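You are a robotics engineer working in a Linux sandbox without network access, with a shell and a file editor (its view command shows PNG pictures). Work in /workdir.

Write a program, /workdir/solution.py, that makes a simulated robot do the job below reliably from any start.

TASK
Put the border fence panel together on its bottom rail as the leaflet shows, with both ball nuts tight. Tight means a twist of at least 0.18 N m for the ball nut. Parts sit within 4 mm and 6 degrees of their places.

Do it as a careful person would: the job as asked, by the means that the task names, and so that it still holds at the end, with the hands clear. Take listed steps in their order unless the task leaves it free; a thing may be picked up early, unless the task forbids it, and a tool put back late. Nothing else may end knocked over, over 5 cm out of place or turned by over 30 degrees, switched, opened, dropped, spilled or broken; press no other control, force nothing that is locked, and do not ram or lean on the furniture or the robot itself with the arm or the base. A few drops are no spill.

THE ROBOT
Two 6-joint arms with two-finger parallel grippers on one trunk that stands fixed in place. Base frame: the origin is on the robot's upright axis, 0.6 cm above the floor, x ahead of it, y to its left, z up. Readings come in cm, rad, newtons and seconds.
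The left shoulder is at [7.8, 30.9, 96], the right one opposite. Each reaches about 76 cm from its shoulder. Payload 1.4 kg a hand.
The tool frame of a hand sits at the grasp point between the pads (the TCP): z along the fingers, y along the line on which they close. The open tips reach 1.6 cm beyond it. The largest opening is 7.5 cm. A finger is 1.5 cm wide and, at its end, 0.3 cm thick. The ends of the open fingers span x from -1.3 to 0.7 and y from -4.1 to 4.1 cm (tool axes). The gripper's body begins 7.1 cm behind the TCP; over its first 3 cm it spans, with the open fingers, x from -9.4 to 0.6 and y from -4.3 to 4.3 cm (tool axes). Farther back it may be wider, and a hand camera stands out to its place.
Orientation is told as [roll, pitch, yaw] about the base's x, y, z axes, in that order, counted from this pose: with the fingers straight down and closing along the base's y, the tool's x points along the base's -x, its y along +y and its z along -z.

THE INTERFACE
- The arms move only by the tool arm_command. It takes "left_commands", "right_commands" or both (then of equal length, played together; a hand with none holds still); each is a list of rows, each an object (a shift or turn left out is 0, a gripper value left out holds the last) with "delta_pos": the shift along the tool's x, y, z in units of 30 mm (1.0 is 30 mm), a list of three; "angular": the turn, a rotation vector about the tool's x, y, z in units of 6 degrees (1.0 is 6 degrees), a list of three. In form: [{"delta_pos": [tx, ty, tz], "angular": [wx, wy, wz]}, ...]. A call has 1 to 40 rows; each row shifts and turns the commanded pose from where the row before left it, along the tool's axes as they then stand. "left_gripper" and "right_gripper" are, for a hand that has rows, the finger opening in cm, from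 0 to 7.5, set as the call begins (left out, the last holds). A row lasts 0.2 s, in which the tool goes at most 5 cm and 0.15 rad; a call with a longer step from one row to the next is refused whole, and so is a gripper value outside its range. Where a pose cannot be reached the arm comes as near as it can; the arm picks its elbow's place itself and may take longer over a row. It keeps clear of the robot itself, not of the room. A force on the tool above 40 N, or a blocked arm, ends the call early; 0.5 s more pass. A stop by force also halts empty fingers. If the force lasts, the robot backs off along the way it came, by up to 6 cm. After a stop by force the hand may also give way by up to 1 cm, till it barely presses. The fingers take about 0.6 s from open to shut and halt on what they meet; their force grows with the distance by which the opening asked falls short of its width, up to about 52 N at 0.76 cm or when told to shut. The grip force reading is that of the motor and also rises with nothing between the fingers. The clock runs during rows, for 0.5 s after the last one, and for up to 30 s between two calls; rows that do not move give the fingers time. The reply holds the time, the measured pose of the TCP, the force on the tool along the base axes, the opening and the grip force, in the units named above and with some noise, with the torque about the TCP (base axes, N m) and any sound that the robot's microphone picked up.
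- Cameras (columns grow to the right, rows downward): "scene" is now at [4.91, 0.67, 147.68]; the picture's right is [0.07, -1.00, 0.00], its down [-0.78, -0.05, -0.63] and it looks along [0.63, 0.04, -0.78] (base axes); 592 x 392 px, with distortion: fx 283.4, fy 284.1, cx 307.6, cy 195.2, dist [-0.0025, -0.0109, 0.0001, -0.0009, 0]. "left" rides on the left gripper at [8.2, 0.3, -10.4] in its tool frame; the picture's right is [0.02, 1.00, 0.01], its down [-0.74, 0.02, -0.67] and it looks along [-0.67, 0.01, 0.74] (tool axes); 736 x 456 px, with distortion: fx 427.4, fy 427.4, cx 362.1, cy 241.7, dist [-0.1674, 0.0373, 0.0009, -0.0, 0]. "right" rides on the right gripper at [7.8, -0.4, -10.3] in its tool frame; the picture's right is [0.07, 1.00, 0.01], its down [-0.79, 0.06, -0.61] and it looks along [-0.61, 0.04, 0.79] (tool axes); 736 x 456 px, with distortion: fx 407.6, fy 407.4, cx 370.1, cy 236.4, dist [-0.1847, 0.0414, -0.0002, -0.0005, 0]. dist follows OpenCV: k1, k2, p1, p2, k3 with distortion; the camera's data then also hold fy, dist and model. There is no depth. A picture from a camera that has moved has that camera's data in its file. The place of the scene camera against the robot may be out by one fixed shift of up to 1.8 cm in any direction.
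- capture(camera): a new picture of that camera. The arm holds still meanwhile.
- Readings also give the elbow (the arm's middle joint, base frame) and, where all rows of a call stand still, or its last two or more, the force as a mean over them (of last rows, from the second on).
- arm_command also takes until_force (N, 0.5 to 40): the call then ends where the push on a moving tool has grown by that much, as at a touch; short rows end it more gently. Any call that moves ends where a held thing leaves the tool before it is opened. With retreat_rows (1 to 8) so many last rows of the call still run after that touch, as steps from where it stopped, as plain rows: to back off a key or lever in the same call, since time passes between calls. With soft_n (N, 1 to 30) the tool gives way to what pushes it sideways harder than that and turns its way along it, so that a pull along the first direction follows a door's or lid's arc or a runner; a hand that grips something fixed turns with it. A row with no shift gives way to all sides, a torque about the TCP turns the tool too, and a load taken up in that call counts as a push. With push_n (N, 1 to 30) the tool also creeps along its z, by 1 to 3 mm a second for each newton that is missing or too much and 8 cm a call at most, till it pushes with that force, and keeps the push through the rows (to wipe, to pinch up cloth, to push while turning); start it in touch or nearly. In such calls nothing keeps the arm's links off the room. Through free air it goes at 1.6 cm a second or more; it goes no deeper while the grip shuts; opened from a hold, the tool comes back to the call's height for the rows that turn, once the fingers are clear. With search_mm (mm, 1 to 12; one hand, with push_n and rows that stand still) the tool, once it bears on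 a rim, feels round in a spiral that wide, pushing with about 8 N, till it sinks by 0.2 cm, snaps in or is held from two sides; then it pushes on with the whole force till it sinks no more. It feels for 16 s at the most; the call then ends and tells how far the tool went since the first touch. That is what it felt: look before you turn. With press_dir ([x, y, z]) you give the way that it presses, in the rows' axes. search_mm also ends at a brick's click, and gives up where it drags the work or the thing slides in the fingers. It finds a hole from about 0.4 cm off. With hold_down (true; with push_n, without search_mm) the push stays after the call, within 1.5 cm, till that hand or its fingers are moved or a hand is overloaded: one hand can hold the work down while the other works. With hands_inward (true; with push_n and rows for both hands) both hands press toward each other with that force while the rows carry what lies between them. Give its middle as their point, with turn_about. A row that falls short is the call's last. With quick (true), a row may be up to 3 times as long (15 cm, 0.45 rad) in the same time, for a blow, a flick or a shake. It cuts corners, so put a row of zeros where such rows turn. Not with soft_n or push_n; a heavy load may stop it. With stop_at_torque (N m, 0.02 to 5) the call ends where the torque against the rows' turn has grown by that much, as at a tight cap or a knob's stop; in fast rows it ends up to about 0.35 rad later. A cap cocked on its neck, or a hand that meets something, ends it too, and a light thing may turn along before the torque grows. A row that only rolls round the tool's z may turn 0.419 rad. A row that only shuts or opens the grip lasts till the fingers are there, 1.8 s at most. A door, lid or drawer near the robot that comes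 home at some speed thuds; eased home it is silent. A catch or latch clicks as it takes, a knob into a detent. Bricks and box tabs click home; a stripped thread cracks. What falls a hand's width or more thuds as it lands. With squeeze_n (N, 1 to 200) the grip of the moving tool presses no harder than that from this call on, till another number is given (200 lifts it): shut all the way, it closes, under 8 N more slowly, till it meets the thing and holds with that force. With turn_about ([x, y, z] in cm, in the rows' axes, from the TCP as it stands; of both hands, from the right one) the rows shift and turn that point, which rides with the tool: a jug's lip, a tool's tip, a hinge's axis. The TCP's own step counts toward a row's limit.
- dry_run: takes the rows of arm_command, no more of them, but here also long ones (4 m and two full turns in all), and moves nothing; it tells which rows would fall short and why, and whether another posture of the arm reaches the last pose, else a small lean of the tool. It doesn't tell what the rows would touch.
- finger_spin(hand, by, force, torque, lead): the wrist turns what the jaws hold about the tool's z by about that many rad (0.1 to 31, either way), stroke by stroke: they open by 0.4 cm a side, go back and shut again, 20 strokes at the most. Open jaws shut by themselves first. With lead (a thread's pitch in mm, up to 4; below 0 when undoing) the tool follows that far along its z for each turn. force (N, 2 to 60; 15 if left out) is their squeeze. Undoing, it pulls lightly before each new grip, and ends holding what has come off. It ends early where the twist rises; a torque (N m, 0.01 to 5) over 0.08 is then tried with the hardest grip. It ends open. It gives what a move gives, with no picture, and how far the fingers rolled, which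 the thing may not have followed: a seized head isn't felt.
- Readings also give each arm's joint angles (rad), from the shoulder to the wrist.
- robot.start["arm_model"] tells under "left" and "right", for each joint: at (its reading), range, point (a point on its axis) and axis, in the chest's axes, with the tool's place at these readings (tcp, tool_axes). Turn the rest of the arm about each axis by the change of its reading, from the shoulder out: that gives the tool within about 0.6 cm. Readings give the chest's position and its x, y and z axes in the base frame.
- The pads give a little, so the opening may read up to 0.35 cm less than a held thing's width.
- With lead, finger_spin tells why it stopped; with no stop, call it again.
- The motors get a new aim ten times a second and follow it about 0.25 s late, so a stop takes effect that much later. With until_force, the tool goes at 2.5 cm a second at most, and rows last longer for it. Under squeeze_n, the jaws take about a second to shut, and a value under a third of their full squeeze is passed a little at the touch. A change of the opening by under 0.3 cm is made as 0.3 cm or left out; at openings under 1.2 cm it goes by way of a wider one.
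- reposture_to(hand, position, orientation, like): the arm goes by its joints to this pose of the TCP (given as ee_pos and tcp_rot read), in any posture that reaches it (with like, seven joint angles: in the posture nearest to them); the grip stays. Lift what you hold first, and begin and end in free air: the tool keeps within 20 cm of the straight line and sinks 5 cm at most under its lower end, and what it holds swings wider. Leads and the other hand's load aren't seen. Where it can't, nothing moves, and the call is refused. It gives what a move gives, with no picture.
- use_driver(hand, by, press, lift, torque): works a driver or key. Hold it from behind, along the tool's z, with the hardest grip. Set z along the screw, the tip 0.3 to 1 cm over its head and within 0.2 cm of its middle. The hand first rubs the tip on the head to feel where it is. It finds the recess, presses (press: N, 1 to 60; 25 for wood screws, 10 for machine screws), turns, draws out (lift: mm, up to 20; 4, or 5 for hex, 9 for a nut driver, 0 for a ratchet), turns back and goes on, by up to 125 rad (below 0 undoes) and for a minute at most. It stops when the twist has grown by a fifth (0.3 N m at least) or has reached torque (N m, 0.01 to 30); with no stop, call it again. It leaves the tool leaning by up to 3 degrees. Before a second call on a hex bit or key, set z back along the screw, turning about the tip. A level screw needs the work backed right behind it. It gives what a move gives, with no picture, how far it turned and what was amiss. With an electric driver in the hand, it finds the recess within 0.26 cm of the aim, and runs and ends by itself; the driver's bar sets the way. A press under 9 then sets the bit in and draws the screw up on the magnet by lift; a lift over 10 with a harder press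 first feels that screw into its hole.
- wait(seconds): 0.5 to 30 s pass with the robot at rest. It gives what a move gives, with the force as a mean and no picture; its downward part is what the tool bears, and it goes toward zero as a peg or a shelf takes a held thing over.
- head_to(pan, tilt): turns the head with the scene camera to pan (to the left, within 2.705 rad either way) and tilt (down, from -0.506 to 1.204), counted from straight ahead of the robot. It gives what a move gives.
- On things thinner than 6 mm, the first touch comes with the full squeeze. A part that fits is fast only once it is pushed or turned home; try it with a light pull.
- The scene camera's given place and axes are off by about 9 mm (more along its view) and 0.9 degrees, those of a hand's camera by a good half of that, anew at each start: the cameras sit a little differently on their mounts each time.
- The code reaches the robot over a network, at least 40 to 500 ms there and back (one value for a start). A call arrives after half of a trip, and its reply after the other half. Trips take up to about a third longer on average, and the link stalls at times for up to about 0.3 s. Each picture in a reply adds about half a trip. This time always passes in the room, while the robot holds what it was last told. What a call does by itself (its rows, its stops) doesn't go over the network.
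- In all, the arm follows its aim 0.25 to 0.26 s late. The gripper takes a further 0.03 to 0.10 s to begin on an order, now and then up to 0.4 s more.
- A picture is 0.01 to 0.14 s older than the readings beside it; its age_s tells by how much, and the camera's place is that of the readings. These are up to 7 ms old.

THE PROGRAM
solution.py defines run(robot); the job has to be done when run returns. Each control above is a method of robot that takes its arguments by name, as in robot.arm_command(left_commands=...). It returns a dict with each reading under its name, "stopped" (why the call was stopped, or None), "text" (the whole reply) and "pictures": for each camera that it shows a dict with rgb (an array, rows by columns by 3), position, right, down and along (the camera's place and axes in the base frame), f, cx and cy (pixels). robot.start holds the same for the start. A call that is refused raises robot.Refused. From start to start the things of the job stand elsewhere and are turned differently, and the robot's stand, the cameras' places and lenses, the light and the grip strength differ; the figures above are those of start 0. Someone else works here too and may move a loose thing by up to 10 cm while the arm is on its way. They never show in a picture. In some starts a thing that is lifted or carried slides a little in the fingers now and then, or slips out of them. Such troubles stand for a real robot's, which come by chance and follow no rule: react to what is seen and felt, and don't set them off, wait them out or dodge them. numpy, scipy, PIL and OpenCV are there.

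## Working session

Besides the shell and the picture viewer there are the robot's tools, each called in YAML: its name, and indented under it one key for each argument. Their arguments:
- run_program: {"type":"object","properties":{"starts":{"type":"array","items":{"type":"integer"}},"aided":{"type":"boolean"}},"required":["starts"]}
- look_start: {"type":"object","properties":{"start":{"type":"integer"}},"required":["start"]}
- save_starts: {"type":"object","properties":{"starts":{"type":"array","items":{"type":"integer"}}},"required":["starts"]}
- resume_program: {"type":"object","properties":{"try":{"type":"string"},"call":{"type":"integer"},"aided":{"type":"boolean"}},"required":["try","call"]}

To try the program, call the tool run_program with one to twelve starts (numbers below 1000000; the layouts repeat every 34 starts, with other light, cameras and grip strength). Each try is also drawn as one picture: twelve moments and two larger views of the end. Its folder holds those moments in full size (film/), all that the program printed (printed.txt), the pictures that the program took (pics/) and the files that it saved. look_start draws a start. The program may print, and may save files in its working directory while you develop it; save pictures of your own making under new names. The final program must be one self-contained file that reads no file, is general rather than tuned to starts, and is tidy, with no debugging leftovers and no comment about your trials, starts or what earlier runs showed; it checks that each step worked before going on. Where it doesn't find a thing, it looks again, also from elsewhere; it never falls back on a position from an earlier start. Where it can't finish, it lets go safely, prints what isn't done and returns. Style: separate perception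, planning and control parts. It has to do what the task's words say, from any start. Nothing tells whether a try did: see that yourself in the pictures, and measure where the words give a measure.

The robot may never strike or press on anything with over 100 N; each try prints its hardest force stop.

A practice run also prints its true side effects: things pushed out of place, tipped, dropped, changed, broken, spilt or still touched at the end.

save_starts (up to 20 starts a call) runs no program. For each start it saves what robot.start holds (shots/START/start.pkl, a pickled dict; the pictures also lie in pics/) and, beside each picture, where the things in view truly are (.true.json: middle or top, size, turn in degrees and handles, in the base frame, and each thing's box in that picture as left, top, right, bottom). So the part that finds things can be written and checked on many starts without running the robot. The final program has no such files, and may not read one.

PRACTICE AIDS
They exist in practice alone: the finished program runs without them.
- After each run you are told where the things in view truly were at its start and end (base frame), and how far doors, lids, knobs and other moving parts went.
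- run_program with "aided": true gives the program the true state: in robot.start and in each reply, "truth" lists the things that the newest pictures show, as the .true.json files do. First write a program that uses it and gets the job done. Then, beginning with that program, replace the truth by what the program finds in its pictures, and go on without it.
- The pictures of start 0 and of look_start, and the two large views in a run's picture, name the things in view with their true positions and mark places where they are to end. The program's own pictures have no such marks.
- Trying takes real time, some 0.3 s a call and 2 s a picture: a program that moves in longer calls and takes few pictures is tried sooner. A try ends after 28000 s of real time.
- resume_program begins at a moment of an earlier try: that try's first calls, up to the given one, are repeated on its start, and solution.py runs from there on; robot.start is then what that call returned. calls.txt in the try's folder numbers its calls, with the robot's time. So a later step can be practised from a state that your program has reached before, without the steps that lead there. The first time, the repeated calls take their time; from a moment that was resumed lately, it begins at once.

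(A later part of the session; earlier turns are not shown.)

```bash
cd /workdir/dev; cat src/65_eyes.py src/70_skills.py
```

```text
# A nut's ball fits fairly well wherever its neck points.
LEAST_MERITS = {NUT: 0.64, BOTTOM_RAIL: 0.62}


class Eyes:
    """Takes pictures and brings what they show into the world."""

    def __init__(self, robot, world, driver):
        self.robot, self.world, self.driver = robot, world, driver

    def capture(self, name):
        return Picture(self.robot.capture(camera=name)["pictures"][name])

    def glance(self, arm, *things):
        """Measures these things with a hand's camera, and heeds nothing else."""
        self.driver.rest(arm)
        picture = self.capture(arm.name)
        for thing in things:
            self.world.measure(picture, arm.camera, thing, 0.62)

    def look(self, arm, *wanted):
        """Measures the wanted things, and the near ones, with a hand's camera.

        Tells for each whether it was seen, or None if it was out of view.
        """
        self.driver.rest(arm)
        world, picture, fits, seen = self.world, self.capture(arm.name), {}, {}
        near = [part for part in world.parts if norm(part.centre - arm.camera.pose[:3, 3]) < CLOSE_VIEW
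                and part.certainty and part.kind not in (LEAFLET, BOARD)]
        for thing in dict.fromkeys([world.rail, *wanted, *near]):
            least = LEAST_MERITS.get(thing.kind, 0.5) if thing in wanted else 0.68
            fit = world.measure(picture, arm.camera, thing, least, thing in wanted)
            if thing in world.of_kind(BOTTOM_RAIL, RACK) and fit and fit.merit < 0.6 and fit.shown > 0.3:
                if self.follow_fixtures(self.capture("scene")):
                    fit = world.measure(picture, arm.camera, thing, least)
            fits[thing], seen[thing] = fit, fit and bool(fit.merit >= least)
        doubtful = []
        for part in near:
            fit = fits[part]
            if fit and part.kind in LOOSE_KINDS and not part.is_held and fit.shown > 0.55:
                if fit.merit > 0.68:
                    part.note_sighting(arm.camera)
                elif part.certainty == SEEN:
                    part.certainty, seen[part] = SUSPECT, False
                elif not seen[part] and part in wanted and part.kind is NUT and part.is_loose:
                    part.certainty, world.clue = SUSPECT, part.centre
                    part.setbacks += 1
                elif not seen[part] and not part.is_locked:
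                    doubtful.append(part)
        if doubtful or world.unsure or world.missing(*LOOSE_KINDS):
            finder = Finder(world, picture, arm.camera, [part for part in world.unsure if not seen.get(part)])
            finder.trace_boards(0.8)
            self.drop_gone(finder, doubtful)
            finder.find_parts()
        return seen

    def drop_gone(self, finder, doubtful):
        for part in doubtful:
            if finder.is_gone(part):
                self.world.lose(part)

    def follow_fixtures(self, scene):
        """Tells whether someone has moved the bottom rail or a board, and notes where to."""
        world, moves = self.world, [0]
        for fixture in world.of_kind(BOTTOM_RAIL, RACK, BOARD):
            fit, before = world.match(scene, world.head, fixture), fixture.centre
            if fit and fit.merit < 0.55:
                world.measure(scene, world.head, fixture, upset=4.0)
                moves.append(norm(fixture.centre - before))
        return max(moves) > 0.3

    def overview(self):
        """Looks over the whole bench with the head's camera, for what has been moved or is not yet found."""
        world, scene = self.world, self.capture("scene")
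        if world.head is None:
            world.head = Frame(world, scene.told_pose, [1.1, 1.1, 1.3, 0.01, 0.01, 0.01])
        self.follow_fixtures(scene)
        finder = Finder(world, scene, world.head)
        finder.find_fixtures()
        if not world.missing(*FIXTURES):
            fits = {part: world.match(scene, world.head, part) for part in world.parts if part.is_loose and part.certainty}
            self.drop_gone(finder, [part for part, fit in fits.items() if not fit or fit.merit < 0.5])
            finder.find_parts()
        return scene


# =============================================================================
# Control: skills
# =============================================================================

PARKED = np.array([0.9, -0.45, 0.15, 1.1, 0, 0])
ROUGH = (0.25, 0.25, 0.3, 0.03, 0.03, 0.03)
GRASPING = (0.13, 0.13, 0.13, 0.02, 0.02, 0.03)
MATING = (0.1, 0.1, 0.35, 0.02, 0.02, 0.035)
PLACING = (0.07, 0.07, 0.12, 0.03, 0.03, 0.025)
SLIP = (0.12, 0.01, 0.12, 0.004, 0.03, 0.004)
SETTLING = (0.1, 0.1, 0.2, 0.02, 0.02, 0.03)
NUDGE = (0.15, 0.15, 0.003, 0.0003, 0.0003, 0.01)
FULL_SQUEEZE, NUT_SQUEEZE = 200, 40
FIRM_TWIST = 0.28


def parked(arm):
    return PARKED * (SIDES[arm.name], 1, 1, 1, 1, 1)


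class Hands:
    """What the two arms can do with a part."""

    def __init__(self, world, driver, eyes):
        self.world, self.driver, self.eyes = world, driver, eyes

    def park(self, arm):
        if np.abs(parked(arm) - arm.joints).max() > 0.05:
            self.driver.travel(arm, parked(arm))

    def go(self, arm, joints, opening=None):
        """Travels to the joint angles, sending the other arm away if that is in the way."""
        other = self.world.other(arm)
        if np.isfinite(joints).all():
            (centres, radii), (others, sizes) = arm.spheres(joints, arm.opening), other.spheres(other.joints, other.opening)
            if (cdist(centres, others) - radii[:, None] - sizes).min() < 9:
                self.park(other)
        try:
            self.driver.travel(arm, joints, opening)
        except Setback:
            self.park(other)
            self.driver.travel(arm, joints, opening)

    def go_to_any(self, arm, views):
        """Takes the open hand to the first of the view points that it can get to."""
        for joints in views[:3]:
            with contextlib.suppress(Setback):
                self.driver.travel(arm, joints, FULL_OPENING)
                return True
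        return False

    def inspect(self, part, arm, anew=False):
        """Looks at a part, from new view points if asked or if need be. Tells whether it is where it is thought to be."""
        for looker in (None, arm, self.world.other(arm))[anew:]:
            if not looker or self.go_to_any(looker, views_of_part(self.world, looker, part, (18, 34))):
                if self.eyes.look(looker or arm, part)[part]:
                    return True
            if part not in self.world.parts:
                return False
        self.world.lose(part)
        return False

    def has_load(self, arm):
        width = arm.load.kind.width * self.world.size
        return 0.6 * width < arm.opening < 1.45 * width

    def check_grip(self, arm):
        if not self.has_load(arm):
            raise Setback(f"the {arm.load.kind.name} is not in the fingers")

    def is_known(self, part, arm):
        """Whether earlier views and the things round a part tell well enough where it is from the hand."""
        return part in self.world.parts and np.trace(self.world.doubt(part, arm, part.centre)) < 0.25 ** 2

    def reach_for(self, arm, part, hold, opening):
        """Brings the open fingers round a part."""
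        driver = self.driver
        for _ in range(3):
            expected = part.centre
            self.go(arm, arm.solve(standoff(part.kind, part.pose @ hold)), opening)
            seen = self.eyes.look(arm, part)[part]
            if not (seen or seen is None and self.is_known(part, arm)):
                if part in self.world.parts:
                    self.inspect(part, arm)
                raise Setback(f"the {part.kind.name} is not to be seen where it was")
            if norm(part.centre - expected) < 0.8:
                break
        grasp = part.pose @ hold
        driver.settle(arm, standoff(part.kind, grasp), arm.pose[:3, 3], ROUGH, 3)
        driver.glide(arm, grasp)
        if driver.settle(arm, grasp, apply(arm.pose, (0, 0, 1)), GRASPING, 4) > 5:
            driver.glide(arm, standoff(part.kind, grasp))
            part.upset(0.5)
            raise Setback(f"the fingers do not get round the {part.kind.name}")

    def pick(self, move):
        arm, part, driver = move.arm, move.part, self.driver
        self.reach_for(arm, part, move.hold, move.opening)
        source = Station(part.pose, lift_of(part.kind))
        driver.grip(arm, 0, squeeze_n=FULL_SQUEEZE)
        driver.relax(arm)
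        self.world.seize(arm, part)
        self.check_grip(arm)
        if not self.lift(arm, source.rise):
            self.let_go(arm, source, move.opening)
            raise Setback(f"the {part.kind.name} does not come up")
        self.check_grip(arm)
        part.loosen(SLIP, arm.pose)
        if not self.recognise_load(arm):
            driver.glide(arm, source.pose @ move.hold, free=False)
            self.let_go(arm, source, move.opening)
            self.inspect(part, arm, anew=True)
            raise Setback(f"the {part.kind.name} does not sit in the fingers as it should")

    def recognise_load(self, arm):
        """Tells whether the hand's own camera, or else the other's, sees the load about where it is thought to be."""
        part, helper = arm.load, self.world.other(arm)
        seen = self.eyes.look(arm, part)[part]
        if seen is False and self.go_to_any(helper, views_of_part(self.world, helper, part, (18, 40))):
            return self.eyes.look(helper, part)[part]
        return seen is not False

    def lift(self, arm, rise):
        """Raises the load, by stages if it comes out of a hole in which it may jam. Tells whether it came."""
        start = arm.pose
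        for height in (1.8, rise) if arm.load.kind in BARS else (rise,):
            self.driver.glide(arm, shift(z=height) @ start, free=height == rise)
            if arm.pose[2, 3] - start[2, 3] < 0.85 * height - 1.1:
                self.driver.glide(arm, start, free=False)
                return False
        return True

    def shove(self, move):
        """Slides a part along the bench, with the fingertips behind it."""
        arm, part, driver = move.arm, move.part, self.driver
        run = np.r_[(move.target.pose - part.pose)[:2, 3], 0]
        self.reach_for(arm, part, move.hold, move.opening)
        if norm(part.point() + run - move.target.pose[:3, 3]) > 1:
            raise Setback(f"the {part.kind.name} has been moved")
        end = shift(*run) @ part.pose @ move.hold
        driver.glide(arm, shift(*2 * RAKE_GAP * unit(run)) @ end, 0.35, free=False)
        part.local = inverse(part.parent.pose) @ shift(*run) @ part.pose
        part.upset(0.8)
        driver.glide(arm, end)
        driver.glide(arm, standoff(part.kind, end))
        if not self.inspect(part, arm):
            raise Setback(f"the {part.kind.name} did not come along")

    def aim(self, mates, axes, height):
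        """The tool pose that holds the carried part, with these axes against the rail, so high above where it mates."""
        part = mates[0].part
        place = pose((self.world.rail.pose @ axes)[:3, :3])
        points, targets = np.array([mate.point for mate in mates]), np.array([mate.there for mate in mates])
        if len(mates) > 1:
            run = targets[-1] - targets[0]
            place = turn(Z, wrap(np.arctan2(run[1], run[0]) - heading(place), np.pi)) @ place
        place[:3, 3] = targets.mean(axis=0) + height * UP - apply(place, points.mean(axis=0) * self.world.size)
        return place @ inverse(part.local)

    def confirm(self, arm, mates, limit):
        """Looks at the mates, with the other hand too if need be, till their gaps are well known."""
        things = dict.fromkeys([mate.base for mate in mates] + [arm.load])
        helper, used = self.world.other(arm), [arm]
        self.eyes.look(arm, *things)
        for _ in range(1 + len(mates)):
            worst = max(mates, key=lambda mate: mate.doubt)
            if worst.doubt < limit or not self.go_to_any(helper, views_of_mate(self.world, helper, worst)):
                break
            self.eyes.look(helper, *things)
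            used = [helper]
        return used[0], things

    def engage(self, arm, mates, axes):
        """Lowers the load till its mates have entered each other."""
        driver, part = self.driver, arm.load
        span = max(abs(mate.point[0]) for mate in mates)
        tolerances = np.minimum(MATING, (1, 1, 1, 1, 1, 0.12 / (span + 1)))
        is_watched, (entry, play) = part.kind not in BARS, (0.1, 0.45) if part.kind is NUT else (0.4, 0.9)

        def middle():
            return np.mean([mate.here for mate in mates], axis=0)

        def is_in():
            self.check_grip(arm)
            if is_watched:
                part.loosen(SLIP, arm.pose)
                self.eyes.look(watcher, *things)
            gaps = np.array([mate.here - mate.there for mate in mates])
            log('   depth', *gaps, (arm.command - arm.joints - driver.trails[arm].lead(arm.joints, 0)) * 1e3)
            return gaps[:, Z].max() < -entry and norm(gaps[:, :2]).max() < play

        for attempt in range(4):
            if attempt or is_watched or mates[0].doubt > 0.13:
                driver.glide(arm, self.aim(mates, axes, 0.9))
                watcher, things = self.confirm(arm, mates, 0.1 / (1 + attempt))
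                log('doubt', mates[0].doubt, rel_truth(part))
            if part.kind is POST:
                diagonal = self.world.rail.pose[:3, :2] @ (np.sign(mates[0].base_point[0]), -(-1) ** attempt) / 2 ** 0.5
                tools = corner_first(self.aim(mates, axes, 0), mates[0].there, diagonal)
                driver.glide(arm, tools[0])
                driver.settle(arm, tools[0], middle(), tolerances, 5)
                driver.press(arm, tools, middle(), np.outer(np.arange(len(tools)) > 6, 1.5 * diagonal)
                             - np.outer(np.arange(len(tools)) > 2, 2 * UP))
            else:
                driver.settle(arm, self.aim(mates, axes, 0.6), middle(), tolerances, 5)
                driver.glide(arm, self.aim(mates, axes, -0.7), 0.3, free=False)
            if is_in():
                return
            tool = self.aim(mates, axes, -0.4)
            driver.press(arm, spiral(tool, middle(), 0.35, 0.3 / (span + 6)), middle(), -2.5 * UP)
            if is_in():
                return
            part.loosen(SLIP, arm.pose)
            self.world.rail.loosen(NUDGE)
        raise Setback(f"the {part.kind.name} does not go in")

    def let_go(self, arm, station, opening):
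        part = arm.load
        self.driver.relax(arm)
        part.seat = station.seat
        part.ride_on(self.world.rail if part.seat else self.world.table)
        self.driver.grip(arm, max(opening, arm.opening + 1.0))
        if part.kind is SHOE or not part.seat:
            part.come_to_rest(station.pose)
        part.loosen(SETTLING)
        if part.seat:
            self.world.rail.loosen(NUDGE)
        self.driver.glide(arm, standoff(part.kind, arm.pose), 1.0)

    def bring(self, arm, tool):
        self.go(arm, arm.solve(tool))
        self.check_grip(arm)
        arm.load.loosen(SLIP, arm.pose)

    def set_down(self, arm, station):
        driver, part = self.driver, arm.load

        def tool(height):
            return shift(z=height) @ station.pose @ inverse(part.local)

        self.bring(arm, tool(station.rise))
        self.eyes.look(arm, part)
        driver.glide(arm, tool(0.6))
        driver.settle(arm, tool(0.5), part.centre, (0.4, 0.4, 0.25, 0.02, 0.02, 0.08), 4)
        driver.press(arm, tool(np.linspace(0.4, -0.1, 5)), part.centre, -0.5 * UP)

    def give_up_load(self, arm):
        """Puts the load aside or, if there is no room for that, lowers it onto whatever is below."""
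        move = MovePlanner(self.world, arm.load).plan([])
        if move:
            self.set_down(arm, move.target)
        else:
            way = arm.solve(shift(z=-np.arange(0, arm.load.centre[Z] - self.world.bench, 0.5)) @ arm.pose)
            self.driver.follow(arm, way[np.logical_and.accumulate(arm.joint_room(way) > -0.02)], free=False, until_force=8)
        self.let_go(arm, Station(arm.load.pose, 0), 0)

    def hover_over_hole(self, arm, mates, axes):
        """Holds a shoe just over its hole."""
        for _ in range(3):
            self.driver.glide(arm, self.aim(mates, axes, 0.8))
            self.confirm(arm, mates, 0.08)
            if self.driver.settle(arm, self.aim(mates, axes, 0.15), mates[0].here, PLACING) < 2.5:
                return
            arm.load.upset(0.5)
            arm.upset(0.5)
        raise Setback("the picket shoe does not come over its hole")

    def fit(self, arm, station):
        """Takes the load to its seat."""
        driver, part, seat = self.driver, arm.load, station.seat
        stages = stages_of(self.world, part, seat, station.pose)
        axes = inverse(self.world.rail.pose) @ station.pose
        approaches = np.array([self.aim(stages[0], axes, height) for height in (2.5, 2.1, 1.7, 1.3)])
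        self.bring(arm, approaches[arm.joint_room(arm.solve(approaches)).clip(max=0.05).argmax()])
        part.haunts.append(station.pose)
        if seat.kind is SHOE:
            self.hover_over_hole(arm, stages[0], axes)
            return
        for mates in stages:
            self.engage(arm, mates, axes)
        if seat.kind is NUT:
            driver.press(arm, swung(arm.pose, part.point(), UP, FIRST_TURNS), part.point(), -2 * UP)
        else:
            depth = self.world.on_rail(seat.x, seat.z)[2, 3] - mates[0].there[2]
            driver.glide(arm, self.aim(mates, axes, depth - 0.3), 0.4, free=False)

    def put(self, move):
        arm, part, seat = move.arm, move.part, move.target.seat
        if seat:
            self.fit(arm, move.target)
        else:
            self.set_down(arm, move.target)
        self.check_grip(arm)
        self.let_go(arm, move.target, move.opening)
        if not self.inspect(part, arm):
            raise Setback(f"the {part.kind.name} is not where it was put")
        log('PUT', part.kind.name, seat and (seat.x, round(seat.misfit(part), 2)), rel_truth(part))
        if seat and seat.misfit(part) > 1 and self.inspect(part, self.world.other(arm), anew=True) and seat.misfit(part) > 1:
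            part.seat = None
            raise Setback(f"the {part.kind.name} does not sit right")

    def turn_nut(self, nut, stroke, sense):
        """Makes one stroke, clockwise for a sense of 1, which ends early if the nut stands firm.
        Gives the twist (N m) that it met at the end."""
        driver, arm, turned = self.driver, stroke.arm, 0
        way = arm.solve(shift(*nut.point(z=BALL_HEIGHT)) @ stroke.tools[::sense])
        way = way[arm.joint_room(way) > 0]
        if len(way) < 3 or not driver.follow(arm, way[norm(way - arm.joints).argmin()::-1]):
            raise Setback("the hand cannot swing round the ball nut")
        driver.grip(arm, 0, squeeze_n=NUT_SQUEEZE)
        for piece in np.array_split(way, len(way) // 7 + 1 if nut.seat.height_of(nut) < 0.35 else 1):
            is_holding = arm.opening > 0.8 * NUT.width * nut.size and driver.follow(arm, piece, free=False)
            if not is_holding or sense * arm.moment[Z] > FIRM_TWIST + 0.1:
                break
            turned += STROKE_STEP * len(piece)
        strained = arm.moment[Z]
        driver.grip(arm, STROKE_OPENING)
        nut.correct([0, 0, -sense * THREAD_LEAD * turned, 0, 0, 0])
        nut.loosen([0.05, 0.05, 0.05, 0.01, 0.01, 0])
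        log('   stroke %.2f' % turned, strained, arm.moment[Z], 'h %.2f' % nut.seat.height_of(nut), rel_truth(nut))
        return sense * (strained - arm.moment[Z])

    def tighten(self, nut):
        """Runs a nut down its stud till it stands firm twice, with a twist well over the one asked for."""
        stroke, firm = plan_stroke(self.world, nut), 0
        if not stroke:
            raise Setback("no hand can turn the ball nut")
        arm, heights = stroke.arm, [nut.seat.height_of(nut)]
        per_round = int(20 / (STROKE_STEP * len(stroke.tools))) + 1
        self.park(self.world.other(arm))
        self.reach_for(arm, nut, inverse(nut.pose) @ shift(*nut.point(z=BALL_HEIGHT)) @ stroke.entry, STROKE_OPENING)
        while firm < 2 and (len(heights) <= per_round or heights[-1] < heights[-1 - per_round] - 0.1):
            firm = (firm + 1) * (self.turn_nut(nut, stroke, 1) > FIRM_TWIST)
            self.eyes.glance(arm, self.world.rail, *self.world.of_kind(TOP_RAIL), nut)
            heights.append(nut.seat.height_of(nut))
        nut.is_tight = firm == 2 and heights[-1] < 0.3
        if firm == 2 and not nut.is_tight:
            for _ in heights:
                self.turn_nut(nut, stroke, -1)
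            nut.seat = None
        self.leave_nut(arm, nut, stroke)
        if not nut.is_tight:
            self.inspect(nut, arm)
            raise Setback("the ball nut does not come tight")

    def leave_nut(self, arm, nut, stroke):
        ball = shift(*nut.point(z=BALL_HEIGHT))
        way = arm.solve(ball @ stroke.tools)
        first, last = (np.nanargmin(norm(way - joints)) for joints in (arm.joints, arm.solve(ball @ stroke.entry)))
        self.driver.follow(arm, way[np.linspace(first, last, abs(first - last) + 1).astype(int)])
        self.driver.glide(arm, standoff(NUT, arm.pose), 1.0)
```

```bash
cd /workdir/dev; cat src/30_belief.py
```

```text
# =============================================================================
# Perception: one Kalman filter over the arms, the cameras and the parts
# =============================================================================

JITTER = 0.0015
LARGEST_ELBOW_ERROR = 0.15
USUAL_BENCH_HEIGHT = 74.0
SUSPECT, SEEN, SURE = 0, 1, 2
NEW_SIDE = np.cos(14 * DEG)


def fit_floor(seen, shape):
    """The covariance that is left in even the best fit, largest along the line of sight."""
    sight = np.r_[shape.centre - inverse(seen)[:3, 3], np.zeros(4)]
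    spin = 0.0015 + 0.005 * norm(sight) / shape.extent[0] ** 2
    floor = np.diag(np.square([0.012] * 3 + [0.0015, 0.0015, spin, 0.002])) + 0.005 ** 2 * np.outer(sight, sight)
    return floor * (30 if shape.is_motley else 1)


class Frame:
    """An uncertain pose, in the world or riding on another frame."""

    def __init__(self, world, local, spread, parent=None):
        self.world, self.local, self.parent = world, local, parent
        self.slot = world.allot(self, spread)

    @property
    def pose(self):
        return self.local if self.parent is None else self.parent.pose @ self.local

    def sensitivity(self):
        """This frame's twist for a unit error of each unknown of the filter."""
        if self.parent is None:
            rows = np.zeros((6, len(self.world.covariance)))
        else:
            rows = adjoint(inverse(self.local)) @ self.parent.sensitivity()
        rows[:, self.slot] += np.eye(6)
        return rows

    def correct(self, change):
        self.local = self.local @ from_twist(change)

    def loosen(self, spread, about=None):
        """Admits an unseen move, given as spreads in the axes of the world pose 'about'."""
        carry = np.eye(6) if about is None else adjoint(inverse(self.pose) @ about)
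        self.world.covariance[self.slot, self.slot] += (carry * np.square(spread)) @ carry.T

    def reset(self, place, spread, about=None):
        self.local = place if self.parent is None else inverse(self.parent.pose) @ place
        self.world.covariance[self.slot, :] = self.world.covariance[:, self.slot] = 0
        self.loosen(spread, about)

    def ride_on(self, parent):
        place, rows = self.pose, self.sensitivity()
        self.parent, self.local = parent, place
        if parent is not None:
            self.local = inverse(parent.pose) @ place
            rows -= adjoint(inverse(self.local)) @ parent.sensitivity()
        change = np.eye(len(self.world.covariance))
        change[self.slot] = rows
        self.world.covariance = change @ self.world.covariance @ change.T


class Part(Frame):
    """A thing on the bench. It has a seat once it is fitted.

    A loose part is only a suspect till a hand has seen it, and is sure once seen from a second side.
    The haunts of a held part are the poses that it came from and is bound for.
    """
    is_tight = False

    def __init__(self, world, kind, place, parent):
        super().__init__(world, inverse(parent.pose) @ place, np.zeros(6), parent)
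        self.kind, self.shape, self.seat, self.setbacks, self.haunts = kind, kind.shape, None, 0, []
        self.certainty, self.first_bearing = SURE if kind in FIXTURES else SUSPECT, None
        world.parts.append(self)

    def correct(self, change):
        """A nut's turn about its own axis cannot be seen, and is left as it is."""
        super().correct(np.r_[change[:5], 0] if self.kind is NUT else change)

    def note_sighting(self, camera):
        bearing = unit(camera.pose[:3, 3] - self.centre)
        if self.certainty == SUSPECT:
            self.certainty, self.first_bearing = SEEN, bearing
        elif self.certainty == SEEN and self.world.missing(self.kind) and bearing @ self.first_bearing < NEW_SIDE:
            self.certainty = SURE

    @property
    def size(self):
        return self.world.size_of(self.kind)

    @property
    def centre(self):
        return self.point(*self.shape.centre)

    @property
    def is_held(self):
        return isinstance(self.parent, Arm)

    @property
    def is_loose(self):
        return self.kind in LOOSE_KINDS and not (self.seat or self.is_held)

    @property
    def is_locked(self):
        """Whether it is kept in its seat by a part fitted later, or by its own thread."""
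        keepers = {SHOE: (PLAIN, TWISTED), TOP_RAIL: (NUT,), **dict.fromkeys(BARS, (TOP_RAIL,))}.get(self.kind, ())
        seats = [other.seat for other in self.world.of_kind(*keepers) if other.seat and self.seat]
        return self.is_tight or any(self.kind is not SHOE or seat.x == self.seat.x for seat in seats)

    def upset(self, far):
        """Admits that it may have slid in the fingers, or been pushed along the bench, by about so far."""
        if self.is_held:
            self.loosen(far * np.array([0.6, 0.03, 0.6, 0.03, 0.2, 0.03]), self.parent.pose)
        else:
            turning = min(2 * far / self.shape.extent[0], 0.3 if self.kind in FIXTURES else 0.5)
            self.loosen([far, far, 0.01, 0.001, 0.001, turning], shift(*self.centre))

    def come_to_rest(self, place):
        """It has sunk to the height and the lean of this pose, about where it was."""
        middle = shift(*self.centre)
        offset = to_twist(inverse(middle) @ self.pose @ inverse(place) @ middle)
        resting = middle @ from_twist(offset * (1, 1, 0, 0, 0, 1)) @ inverse(middle) @ place
        self.local = inverse(self.parent.pose) @ resting
        self.upset(0.3 * abs(offset[Z]))

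    def point(self, x=0.0, y=0.0, z=0.0):
        return apply(self.pose, self.size * np.array([x, y, z]))


class Arm:
    """Where an arm truly is, given its readings and its estimated errors.

    Each joint is off by a constant, by sag under gravity, by flex under the motor's effort,
    by backlash, by more near full stretch, and by a little jitter that is new at each move.
    The foot seems shifted by so much that fingers pointing down are about where they are read.
    """

    def __init__(self, world, name, reply, shot):
        self.world, self.name = world, name
        self.nominal_foot = shift(6, 30 * SIDES[name], 96)
        self.foot = Frame(world, self.nominal_foot @ turn(Y, -0.015), [2.5, 2.0, 1.5, 0.006, 0.01, 0.005])
        self.errors = np.array([[0] * 6, [0, 0, 0, 0.006, 0.006, 0], [-0.06] * 6, [-0.002] * 6, [0] * 6, [0] * 6], float)
        self.slot = world.allot(self, np.ravel([
            [0.01, 0.01, 0.012, 0.065, 0.03, 0.045], [0, 0.001, 0.002, 0.006, 0.008, 0.008],
            [0.06] * 6, [0.002] * 6, [0.03] * 6, [JITTER] * 6]))
        usual = shift(42, 25 * SIDES[name], 85) @ FINGERS_DOWN
        self.joints = self.command = solve_joints(inverse(self.nominal_foot) @ usual)
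        world.constrain(self.sensitivity()[:3], apply(inverse(self.pose), usual[:3, 3]), [0.4, 0.4, 0.2])
        self.command, self.lens = None, Picture(shot)
        self.read(reply)
        mount = inverse(self.nominal_foot @ forward(self.joints)) @ self.lens.told_pose
        self.camera = Frame(world, mount, [0.45, 0.45, 0.55, 0.005, 0.005, 0.005], self)

    def read(self, reply):
        axes = Rotation.from_euler("xyz", reply[f"{self.name}_tcp_rot"]).as_matrix()
        tool = inverse(self.nominal_foot) @ pose(axes, reply[f"{self.name}_ee_pos"]) @ FINGERS_DOWN
        side, raw = SIDES[self.name], reply[f"{self.name}_joint angles"]
        joints = np.array([-side * raw[0], raw[1], raw[3] - QUARTER, raw[4], side * (raw[5] - QUARTER), -side * raw[6]])
        links, weights = link_frames(joints), np.repeat([0.05, 0.5], 3)
        twists = joint_twists(links, links[6]) * weights[:, None]
        miss = to_twist(inverse(links[6]) @ tool) * weights
        joints += np.linalg.solve(twists.T @ twists + np.eye(6), twists.T @ miss).clip(-0.002, 0.002)
        if self.command is None:
            self.command = joints
        else:
            self._renew_jitter(np.abs(joints - self.joints))
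        self.joints = joints
        self.opening = reply[f"{self.name}_finger_gap"]
        self.force = np.array(reply.get(f"{self.name}_mean force", reply[f"{self.name}_ft_force"]))
        self.moment = np.array(reply[f"{self.name}_moment"])

    def _renew_jitter(self, travel):
        kept = np.exp(-np.maximum(travel - 0.001, 0) / 0.08)
        slot = np.arange(self.slot.stop - 6, self.slot.stop)
        covariance = self.world.covariance
        covariance[slot, :] *= kept[:, None]
        covariance[:, slot] *= kept
        covariance[slot, slot] += (1 - kept ** 2) * JITTER ** 2
        self.errors[-1] *= kept

    def _stretch(self, joints):
        """The share of the foot's seeming shift that is lost, since a nearly straight elbow cannot account for it."""
        half_bend = (joints[..., 2] - STRAIGHT_ELBOW) / 2
        x, y, z = (self.foot.pose - self.nominal_foot)[:3, 3]
        bearing, slant = joints[..., 0], joints[..., 1] + half_bend
        outward = (x * np.cos(bearing) + y * np.sin(bearing)) * np.sin(slant) + z * np.cos(slant)
        utmost = np.maximum(half_bend - np.copysign(LARGEST_ELBOW_ERROR / 2, outward), 0)
        possible = FULL_SPAN * np.abs(np.cos(utmost) - np.cos(half_bend))
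        return np.maximum(1 - possible / (np.abs(outward) + 1e-6), 0)

    def _stand(self, joints):
        lost = np.multiply.outer((self.nominal_foot - self.foot.pose)[:2, 3], self._stretch(joints))
        return shift(*lost) @ self.foot.pose

    def _error_terms(self, joints, effort):
        sag, ones = gravity_torques(joints), np.ones_like(joints)
        backlash = np.tanh(effort / 0.004 - sag / 0.05)
        return np.stack([ones, sag, effort * ones, backlash, self._stretch(joints)[..., None] * ones, ones], axis=-2)

    def deviation(self, joints, effort=0.0):
        return (self._error_terms(joints, effort) * self.errors).sum(axis=-2)

    def links(self, joints, effort=0.0):
        true = joints + self.deviation(joints, effort)
        return self._stand(true)[..., None, :, :] @ link_frames(true)

    @property
    def effort(self):
        return np.clip(self.command - self.joints, -0.08, 0.08)

    @property
    def pose(self):
        return self.links(self.joints, self.effort)[6]

    @property
    def load(self):
        return next((part for part in self.world.parts if part.parent is self), None)

    def solve(self, tool):
        """The joint readings at which the tool truly has this pose."""
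        true = solve_joints(inverse(self.foot.pose) @ tool)
        far = self._stretch(true) > 0
        for _ in range(5 * far.any()):
            true[far] = solve_joints(inverse(self._stand(true[far])) @ tool[far])
        return true - self.deviation(true)

    def joint_room(self, joints):
        """Distance to the stretched elbow or to the nearest limit, which holds for the read and the true angles."""
        offsets = self.errors[0]
        room = np.minimum(joints + offsets.clip(max=0) - JOINT_LOW, JOINT_HIGH - joints - offsets.clip(min=0))
        return np.nan_to_num(np.minimum(room.min(axis=-1), (joints[..., 2] + 1.2) / 3), nan=-1.0)

    def upset(self, far):
        """Admits that the hand may be off by about so far in this posture."""
        slot = np.arange(self.slot.stop - 6, self.slot.stop)
        self.world.covariance[slot, slot] += (0.008 * far) ** 2

    def sensitivity(self):
        links = self.links(self.joints, self.effort)
        rows = adjoint(inverse(links[6]) @ self.foot.pose) @ self.foot.sensitivity()
        twists = joint_twists(links, links[6])
        rows[:, self.slot] = np.hstack([twists * term for term in self._error_terms(self.joints, self.effort)])
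        return rows

    def correct(self, change):
        self.errors += change.reshape(self.errors.shape)

    def spheres(self, joints, opening, cargo=None):
        """Centres and radii of spheres that cover the arm, and a cargo given in tool axes."""
        hand = hand_spheres(opening, self.camera.local)
        if cargo is not None:
            hand = np.r_[hand, cargo]
        links = self.links(joints)
        frames = links[..., LINK_SPHERES[:, 0].astype(int), :3, :]
        on_links = np.einsum("...kij,kj->...ki", frames[..., :3], LINK_SPHERES[:, 1:4]) + frames[..., 3]
        on_hand = hand[:, :3] @ np.swapaxes(links[..., 6, :3, :3], -1, -2) + links[..., 6, None, :3, 3]
        return np.concatenate([on_links, on_hand], axis=-2), np.r_[LINK_SPHERES[:, 4], hand[:, 3]]


class KitSize:
    """The factor by which all parts differ from their nominal size."""

    def __init__(self, world):
        self.value = 1.0
        self.slot = world.allot(self, [0.04])

    def correct(self, change):
        self.value *= np.exp(change[0])


class World:
    """All that is known about where things are, with one joint covariance."""

    def __init__(self):
        self.covariance = np.zeros((0, 0))
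        self.members, self.parts, self.clutter, self.hunches = [], [], [], []
        self.arms, self.head, self.rail, self.front, self.clue = {}, None, None, None, None
        self.kit = KitSize(self)
        self.table = Frame(self, shift(z=USUAL_BENCH_HEIGHT), [0, 0, 1.5, 0.002, 0.002, 0])

    @property
    def size(self):
        return self.kit.value

    @property
    def bench(self):
        return self.table.pose[2, 3]

    def size_of(self, kind):
        return 1.0 if kind is LEAFLET else self.size

    def allot(self, member, spread):
        start = len(self.covariance)
        self.covariance = np.pad(self.covariance, (0, len(spread)))
        self.covariance[start:, start:] = np.diag(np.square(spread))
        self.members.append(member)
        return slice(start, start + len(spread))

    def forget(self, part):
        self.parts.remove(part)
        self.members.remove(part)
        self.covariance = np.delete(np.delete(self.covariance, part.slot, 0), part.slot, 1)
        for member in self.members:
            if member.slot.start > part.slot.start:
                member.slot = slice(member.slot.start - 6, member.slot.stop - 6)

    @property
    def load(self):
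        return next((part for part in self.parts if part.is_held), None)

    def other(self, arm):
        return next(each for each in self.arms.values() if each is not arm)

    def nearest_arm(self, point):
        return min(self.arms.values(), key=lambda arm: norm(arm.foot.pose[:3, 3] - point))

    def of_kind(self, *kinds):
        return [part for part in self.parts if part.kind in kinds]

    def missing(self, *kinds):
        return max(0, sum(kind.count for kind in kinds) - sum(part.certainty == SURE for part in self.of_kind(*kinds)))

    @property
    def unsure(self):
        return [part for part in self.parts if part.certainty < SURE]

    @property
    def suspects(self):
        return [part for part in self.parts if part.certainty == SUSPECT]

    def inside_boards(self, points):
        """How far the points lie inside the edge of a board; negative off the boards."""
        depth = np.full(np.shape(points)[:-1], -99.0)
        for board in self.of_kind(RACK, BOARD):
            local, (low, high) = apply(inverse(board.pose), points)[..., :2], board.shape.boxes[0, :, :2] * self.size
            depth = np.maximum(depth, np.minimum(high - local, local - low).min(axis=-1))
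        return depth

    def off_chocks(self, points):
        """How far the points lie from that half of the board on which the top rail's chocks stand."""
        board = self.of_kind(BOARD)[0]
        along, back, _ = np.moveaxis((points - board.centre) @ board.pose[:3, :3], -1, 0)
        side = np.sign((self.rail.centre - board.centre) @ board.pose[:3, 0])
        return np.maximum(np.abs(along * side - 7) - 3, np.abs(back) - 10)

    def inside_bench(self, points):
        """How far the points lie inside that part of the bench on which the kit is laid out."""
        along, back, _ = np.moveaxis(apply(inverse(self.front), points), -1, 0)
        return np.minimum(68 - np.abs(along), np.minimum(back, 66 - back))

    def support(self, points):
        """Height of the bench, or of a board on it, under the points."""
        return self.bench + BOARD_THICKNESS * self.size * (self.inside_boards(points) > 0)

    def on_rail(self, x, z):
        return self.rail.pose @ shift(x * self.size, 0, z * self.size)

    def is_on_panel(self, point):
        along, across, height = apply(inverse(self.rail.pose), point) / self.size
        return abs(along) < 17 and abs(across) < 3 and height > RAIL_TOP

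    def absorb(self, rows, information, pull):
        """Kalman update by evidence, in information form, on rows @ error."""
        cross = self.covariance @ rows.T
        gain = cross @ np.linalg.inv(np.eye(len(rows)) + information @ rows @ cross)
        self.covariance -= gain @ information @ cross.T
        self.covariance = (self.covariance + self.covariance.T) / 2
        change = gain @ pull
        for member in self.members:
            member.correct(change[member.slot])

    def constrain(self, rows, misses, spreads):
        weights = np.diag(1 / np.square(spreads))
        self.absorb(np.atleast_2d(rows), weights, weights @ misses)

    @staticmethod
    def relative_rows(frame, reference):
        """The twist of a frame against a reference frame, for each unknown of the filter."""
        return frame.sensitivity() - adjoint(inverse(frame.pose) @ reference.pose) @ reference.sensitivity()

    def doubt(self, frame, reference, point):
        """Covariance, in world axes, of a point riding on a frame, against a reference frame."""
        rows = (adjoint(shift(*-point) @ frame.pose) @ self.relative_rows(frame, reference))[:3]
        return rows @ self.covariance @ rows.T

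    def seize(self, arm, part):
        """The fingers have shut on a part. It now rides on the tool, midway between them and,
        unless their gap shows that they hold it over its corners, square to them."""
        part.haunts = [part.pose]
        part.ride_on(arm)
        part.seat = None
        part.loosen([0.05, 0.3, 0.05, 0.04, 0.015, 0.04], arm.pose)
        along, _, height = apply(inverse(part.local), (0, 0, 0.8))
        middle = (along * (part.kind is TOP_RAIL), 0, BALL_HEIGHT * self.size if part.kind is NUT else height)
        is_round = part.kind is NUT or (part.kind is FINIAL and height > 3)
        flat_axes = [] if is_round else [Z]
        if not is_round and (arm.opening < part.kind.width * self.size + 0.02 or part.kind is TOP_RAIL):
            flat_axes.append(np.abs(part.local[1, :2]).argmin())
            if part.kind is not TOP_RAIL:
                part.correct([0, 0, 0, 0, 0, wrap(np.arctan2(part.local[1, 1], part.local[1, 0]), QUARTER)])
        else:
            part.loosen([0, 0, 0, 0, 0, 0.12])
        middle, axes = apply(part.local, middle), part.local[:3, flat_axes].T
        rows = adjoint(shift(*-middle) @ part.local) @ self.relative_rows(part, arm)
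        self.constrain(np.r_[rows[[Y]], np.cross(axes, (0, 1, 0)) @ rows[3:]],
                       -np.r_[middle[Y], axes[:, Y]], [0.03] + [0.015] * len(axes))

    def lose(self, part):
        """The part is no longer where it was; it is to be looked for near there, and at its haunts on the panel."""
        self.clue = part.centre
        places = part.haunts if part.is_held else [part.pose]
        self.hunches += [(part.kind, place) for place in places if self.is_on_panel(apply(place, part.shape.centre))]
        self.forget(part)

    def screen(self, eye, owner, ignore=()):
        """What may block the view from the pose 'eye' of a camera on the arm 'owner'."""
        to_eye = inverse(eye)
        solids = [(to_eye @ part.pose, part.shape.slabs[int(part.kind is RACK):] * part.size, 0.06)
                  for part in self.parts if part not in ignore and part.kind is not BOARD]
        solids.append((to_eye, ROBOT_BODY.slabs[:1], 0.0))
        spheres = [np.zeros((0, 4))]
        for arm in self.arms.values():
            hand = inverse(arm.camera.local) if arm is owner else to_eye @ arm.pose
            if arm not in ignore:
                solids.append((hand, hand_shape(arm.opening).slabs, 0.1 if arm is owner else 0.3))
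            if arm is not owner:
                centres, radii = arm.spheres(arm.joints, arm.opening)
                spheres.append(np.c_[apply(to_eye, centres), radii + 0.3][radii > 0.78])
        return Screen(solids, np.vstack(spheres))

    def in_view(self, lens, eye, owner, points, ignore=()):
        seen = apply(inverse(eye), points)
        return lens.shows(seen) & ~self.screen(eye, owner, ignore).hides(seen)

    def share_in_view(self, lens, eye, owner, part, ignore=()):
        """How much of a part a camera sees. A bar cannot be told without its top."""
        shape = part.shape
        points = apply(part.pose, np.r_[shape.core, [UP * (shape.extent[2] + 0.5)]] * part.size)
        shown = self.in_view(lens, eye, owner, points, [part, *ignore])
        return shown[:-1].mean() * (shown[-1] or part.kind not in BARS)

    def match(self, picture, camera, thing):
        """Fits a part, or an arm's fingers, to a picture. Changes nothing."""
        is_part = isinstance(thing, Part)
        rows = np.r_[self.relative_rows(thing, camera), np.zeros((1, len(self.covariance)))]
        rows[6, self.kit.slot] = is_part
        shape, size = (thing.shape, thing.size) if is_part else (hand_shape(thing.opening), 1.0)
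        seen = inverse(camera.pose) @ thing.pose
        floor = fit_floor(seen, shape)
        screen = self.screen(camera.pose, camera.parent, [thing] + self.suspects * (camera is not self.head))
        fit = OutlineFitter(picture, shape, seen, size, rows @ self.covariance @ rows.T + floor, screen).fit()
        if fit:
            fit.rows, fit.floor = rows, floor
        return fit

    def accept(self, fit):
        soften = np.linalg.inv(np.eye(7) + fit.information @ fit.floor)
        self.absorb(fit.rows, soften @ fit.information, soften @ fit.pull)

    def has_strayed(self, part, fit):
        """Whether a fit has settled on a neighbour of the part."""
        centre = apply(part.pose @ from_twist(fit.change), part.shape.centre * part.size)
        return any(norm(other.centre - centre) < 1.6 for other in self.parts if other is not part and other.certainty == SURE)

    def measure(self, picture, camera, thing, merit=0.55, upset=0.0):
        """Updates the filter by a sighting of enough merit, trying also if the thing was upset by so far.

        Gives the fit, or None if the thing is out of view.
        """
        fit, kept = self.match(picture, camera, thing), self.covariance.copy()
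        for share, gain in ((0.25, 0.06), (1, 0.12)) if fit and upset else ():
            arms = set(self.arms.values()) & ({thing.parent} ^ {camera.parent})
            is_kept_still = thing.parent in arms or thing.is_locked
            if fit.merit < (0.7 if is_kept_still or thing.kind in FIXTURES else 0.85):
                thing.upset(share * upset * (0.2 if is_kept_still else 1))
                for arm in arms:
                    arm.upset(share * upset)
                moved = self.match(picture, camera, thing)
                is_better = moved and moved.shown > 0.6 * fit.shown and moved.merit > max(0.62, fit.merit + gain)
                if is_better and not self.has_strayed(thing, moved):
                    fit, kept = moved, self.covariance.copy()
        self.covariance = kept
        if fit and fit.merit >= merit:
            self.accept(fit)
        return fit

    def tie(self, part, camera, fit):
        """Notes no more of a sighting than the part's heading, and that it lies on that line of sight."""
        eye, axes = camera.pose[:3, 3], part.pose[:3, :3]
        sight = apply(part.pose @ from_twist(fit.change), part.shape.centre * part.size) - eye
        spot = eye + sight * (part.centre - eye)[2] / sight[2]
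        place = shift(*spot) @ turn(Z, axes[2] @ fit.change[3:6]) @ shift(*-part.centre) @ part.pose
        part.local = inverse(part.parent.pose) @ place
        across = np.linalg.svd((sight @ axes)[None])[2][1:]
        self.constrain(across @ self.relative_rows(part, camera)[:3], [0, 0], [0.4, 0.4])
```

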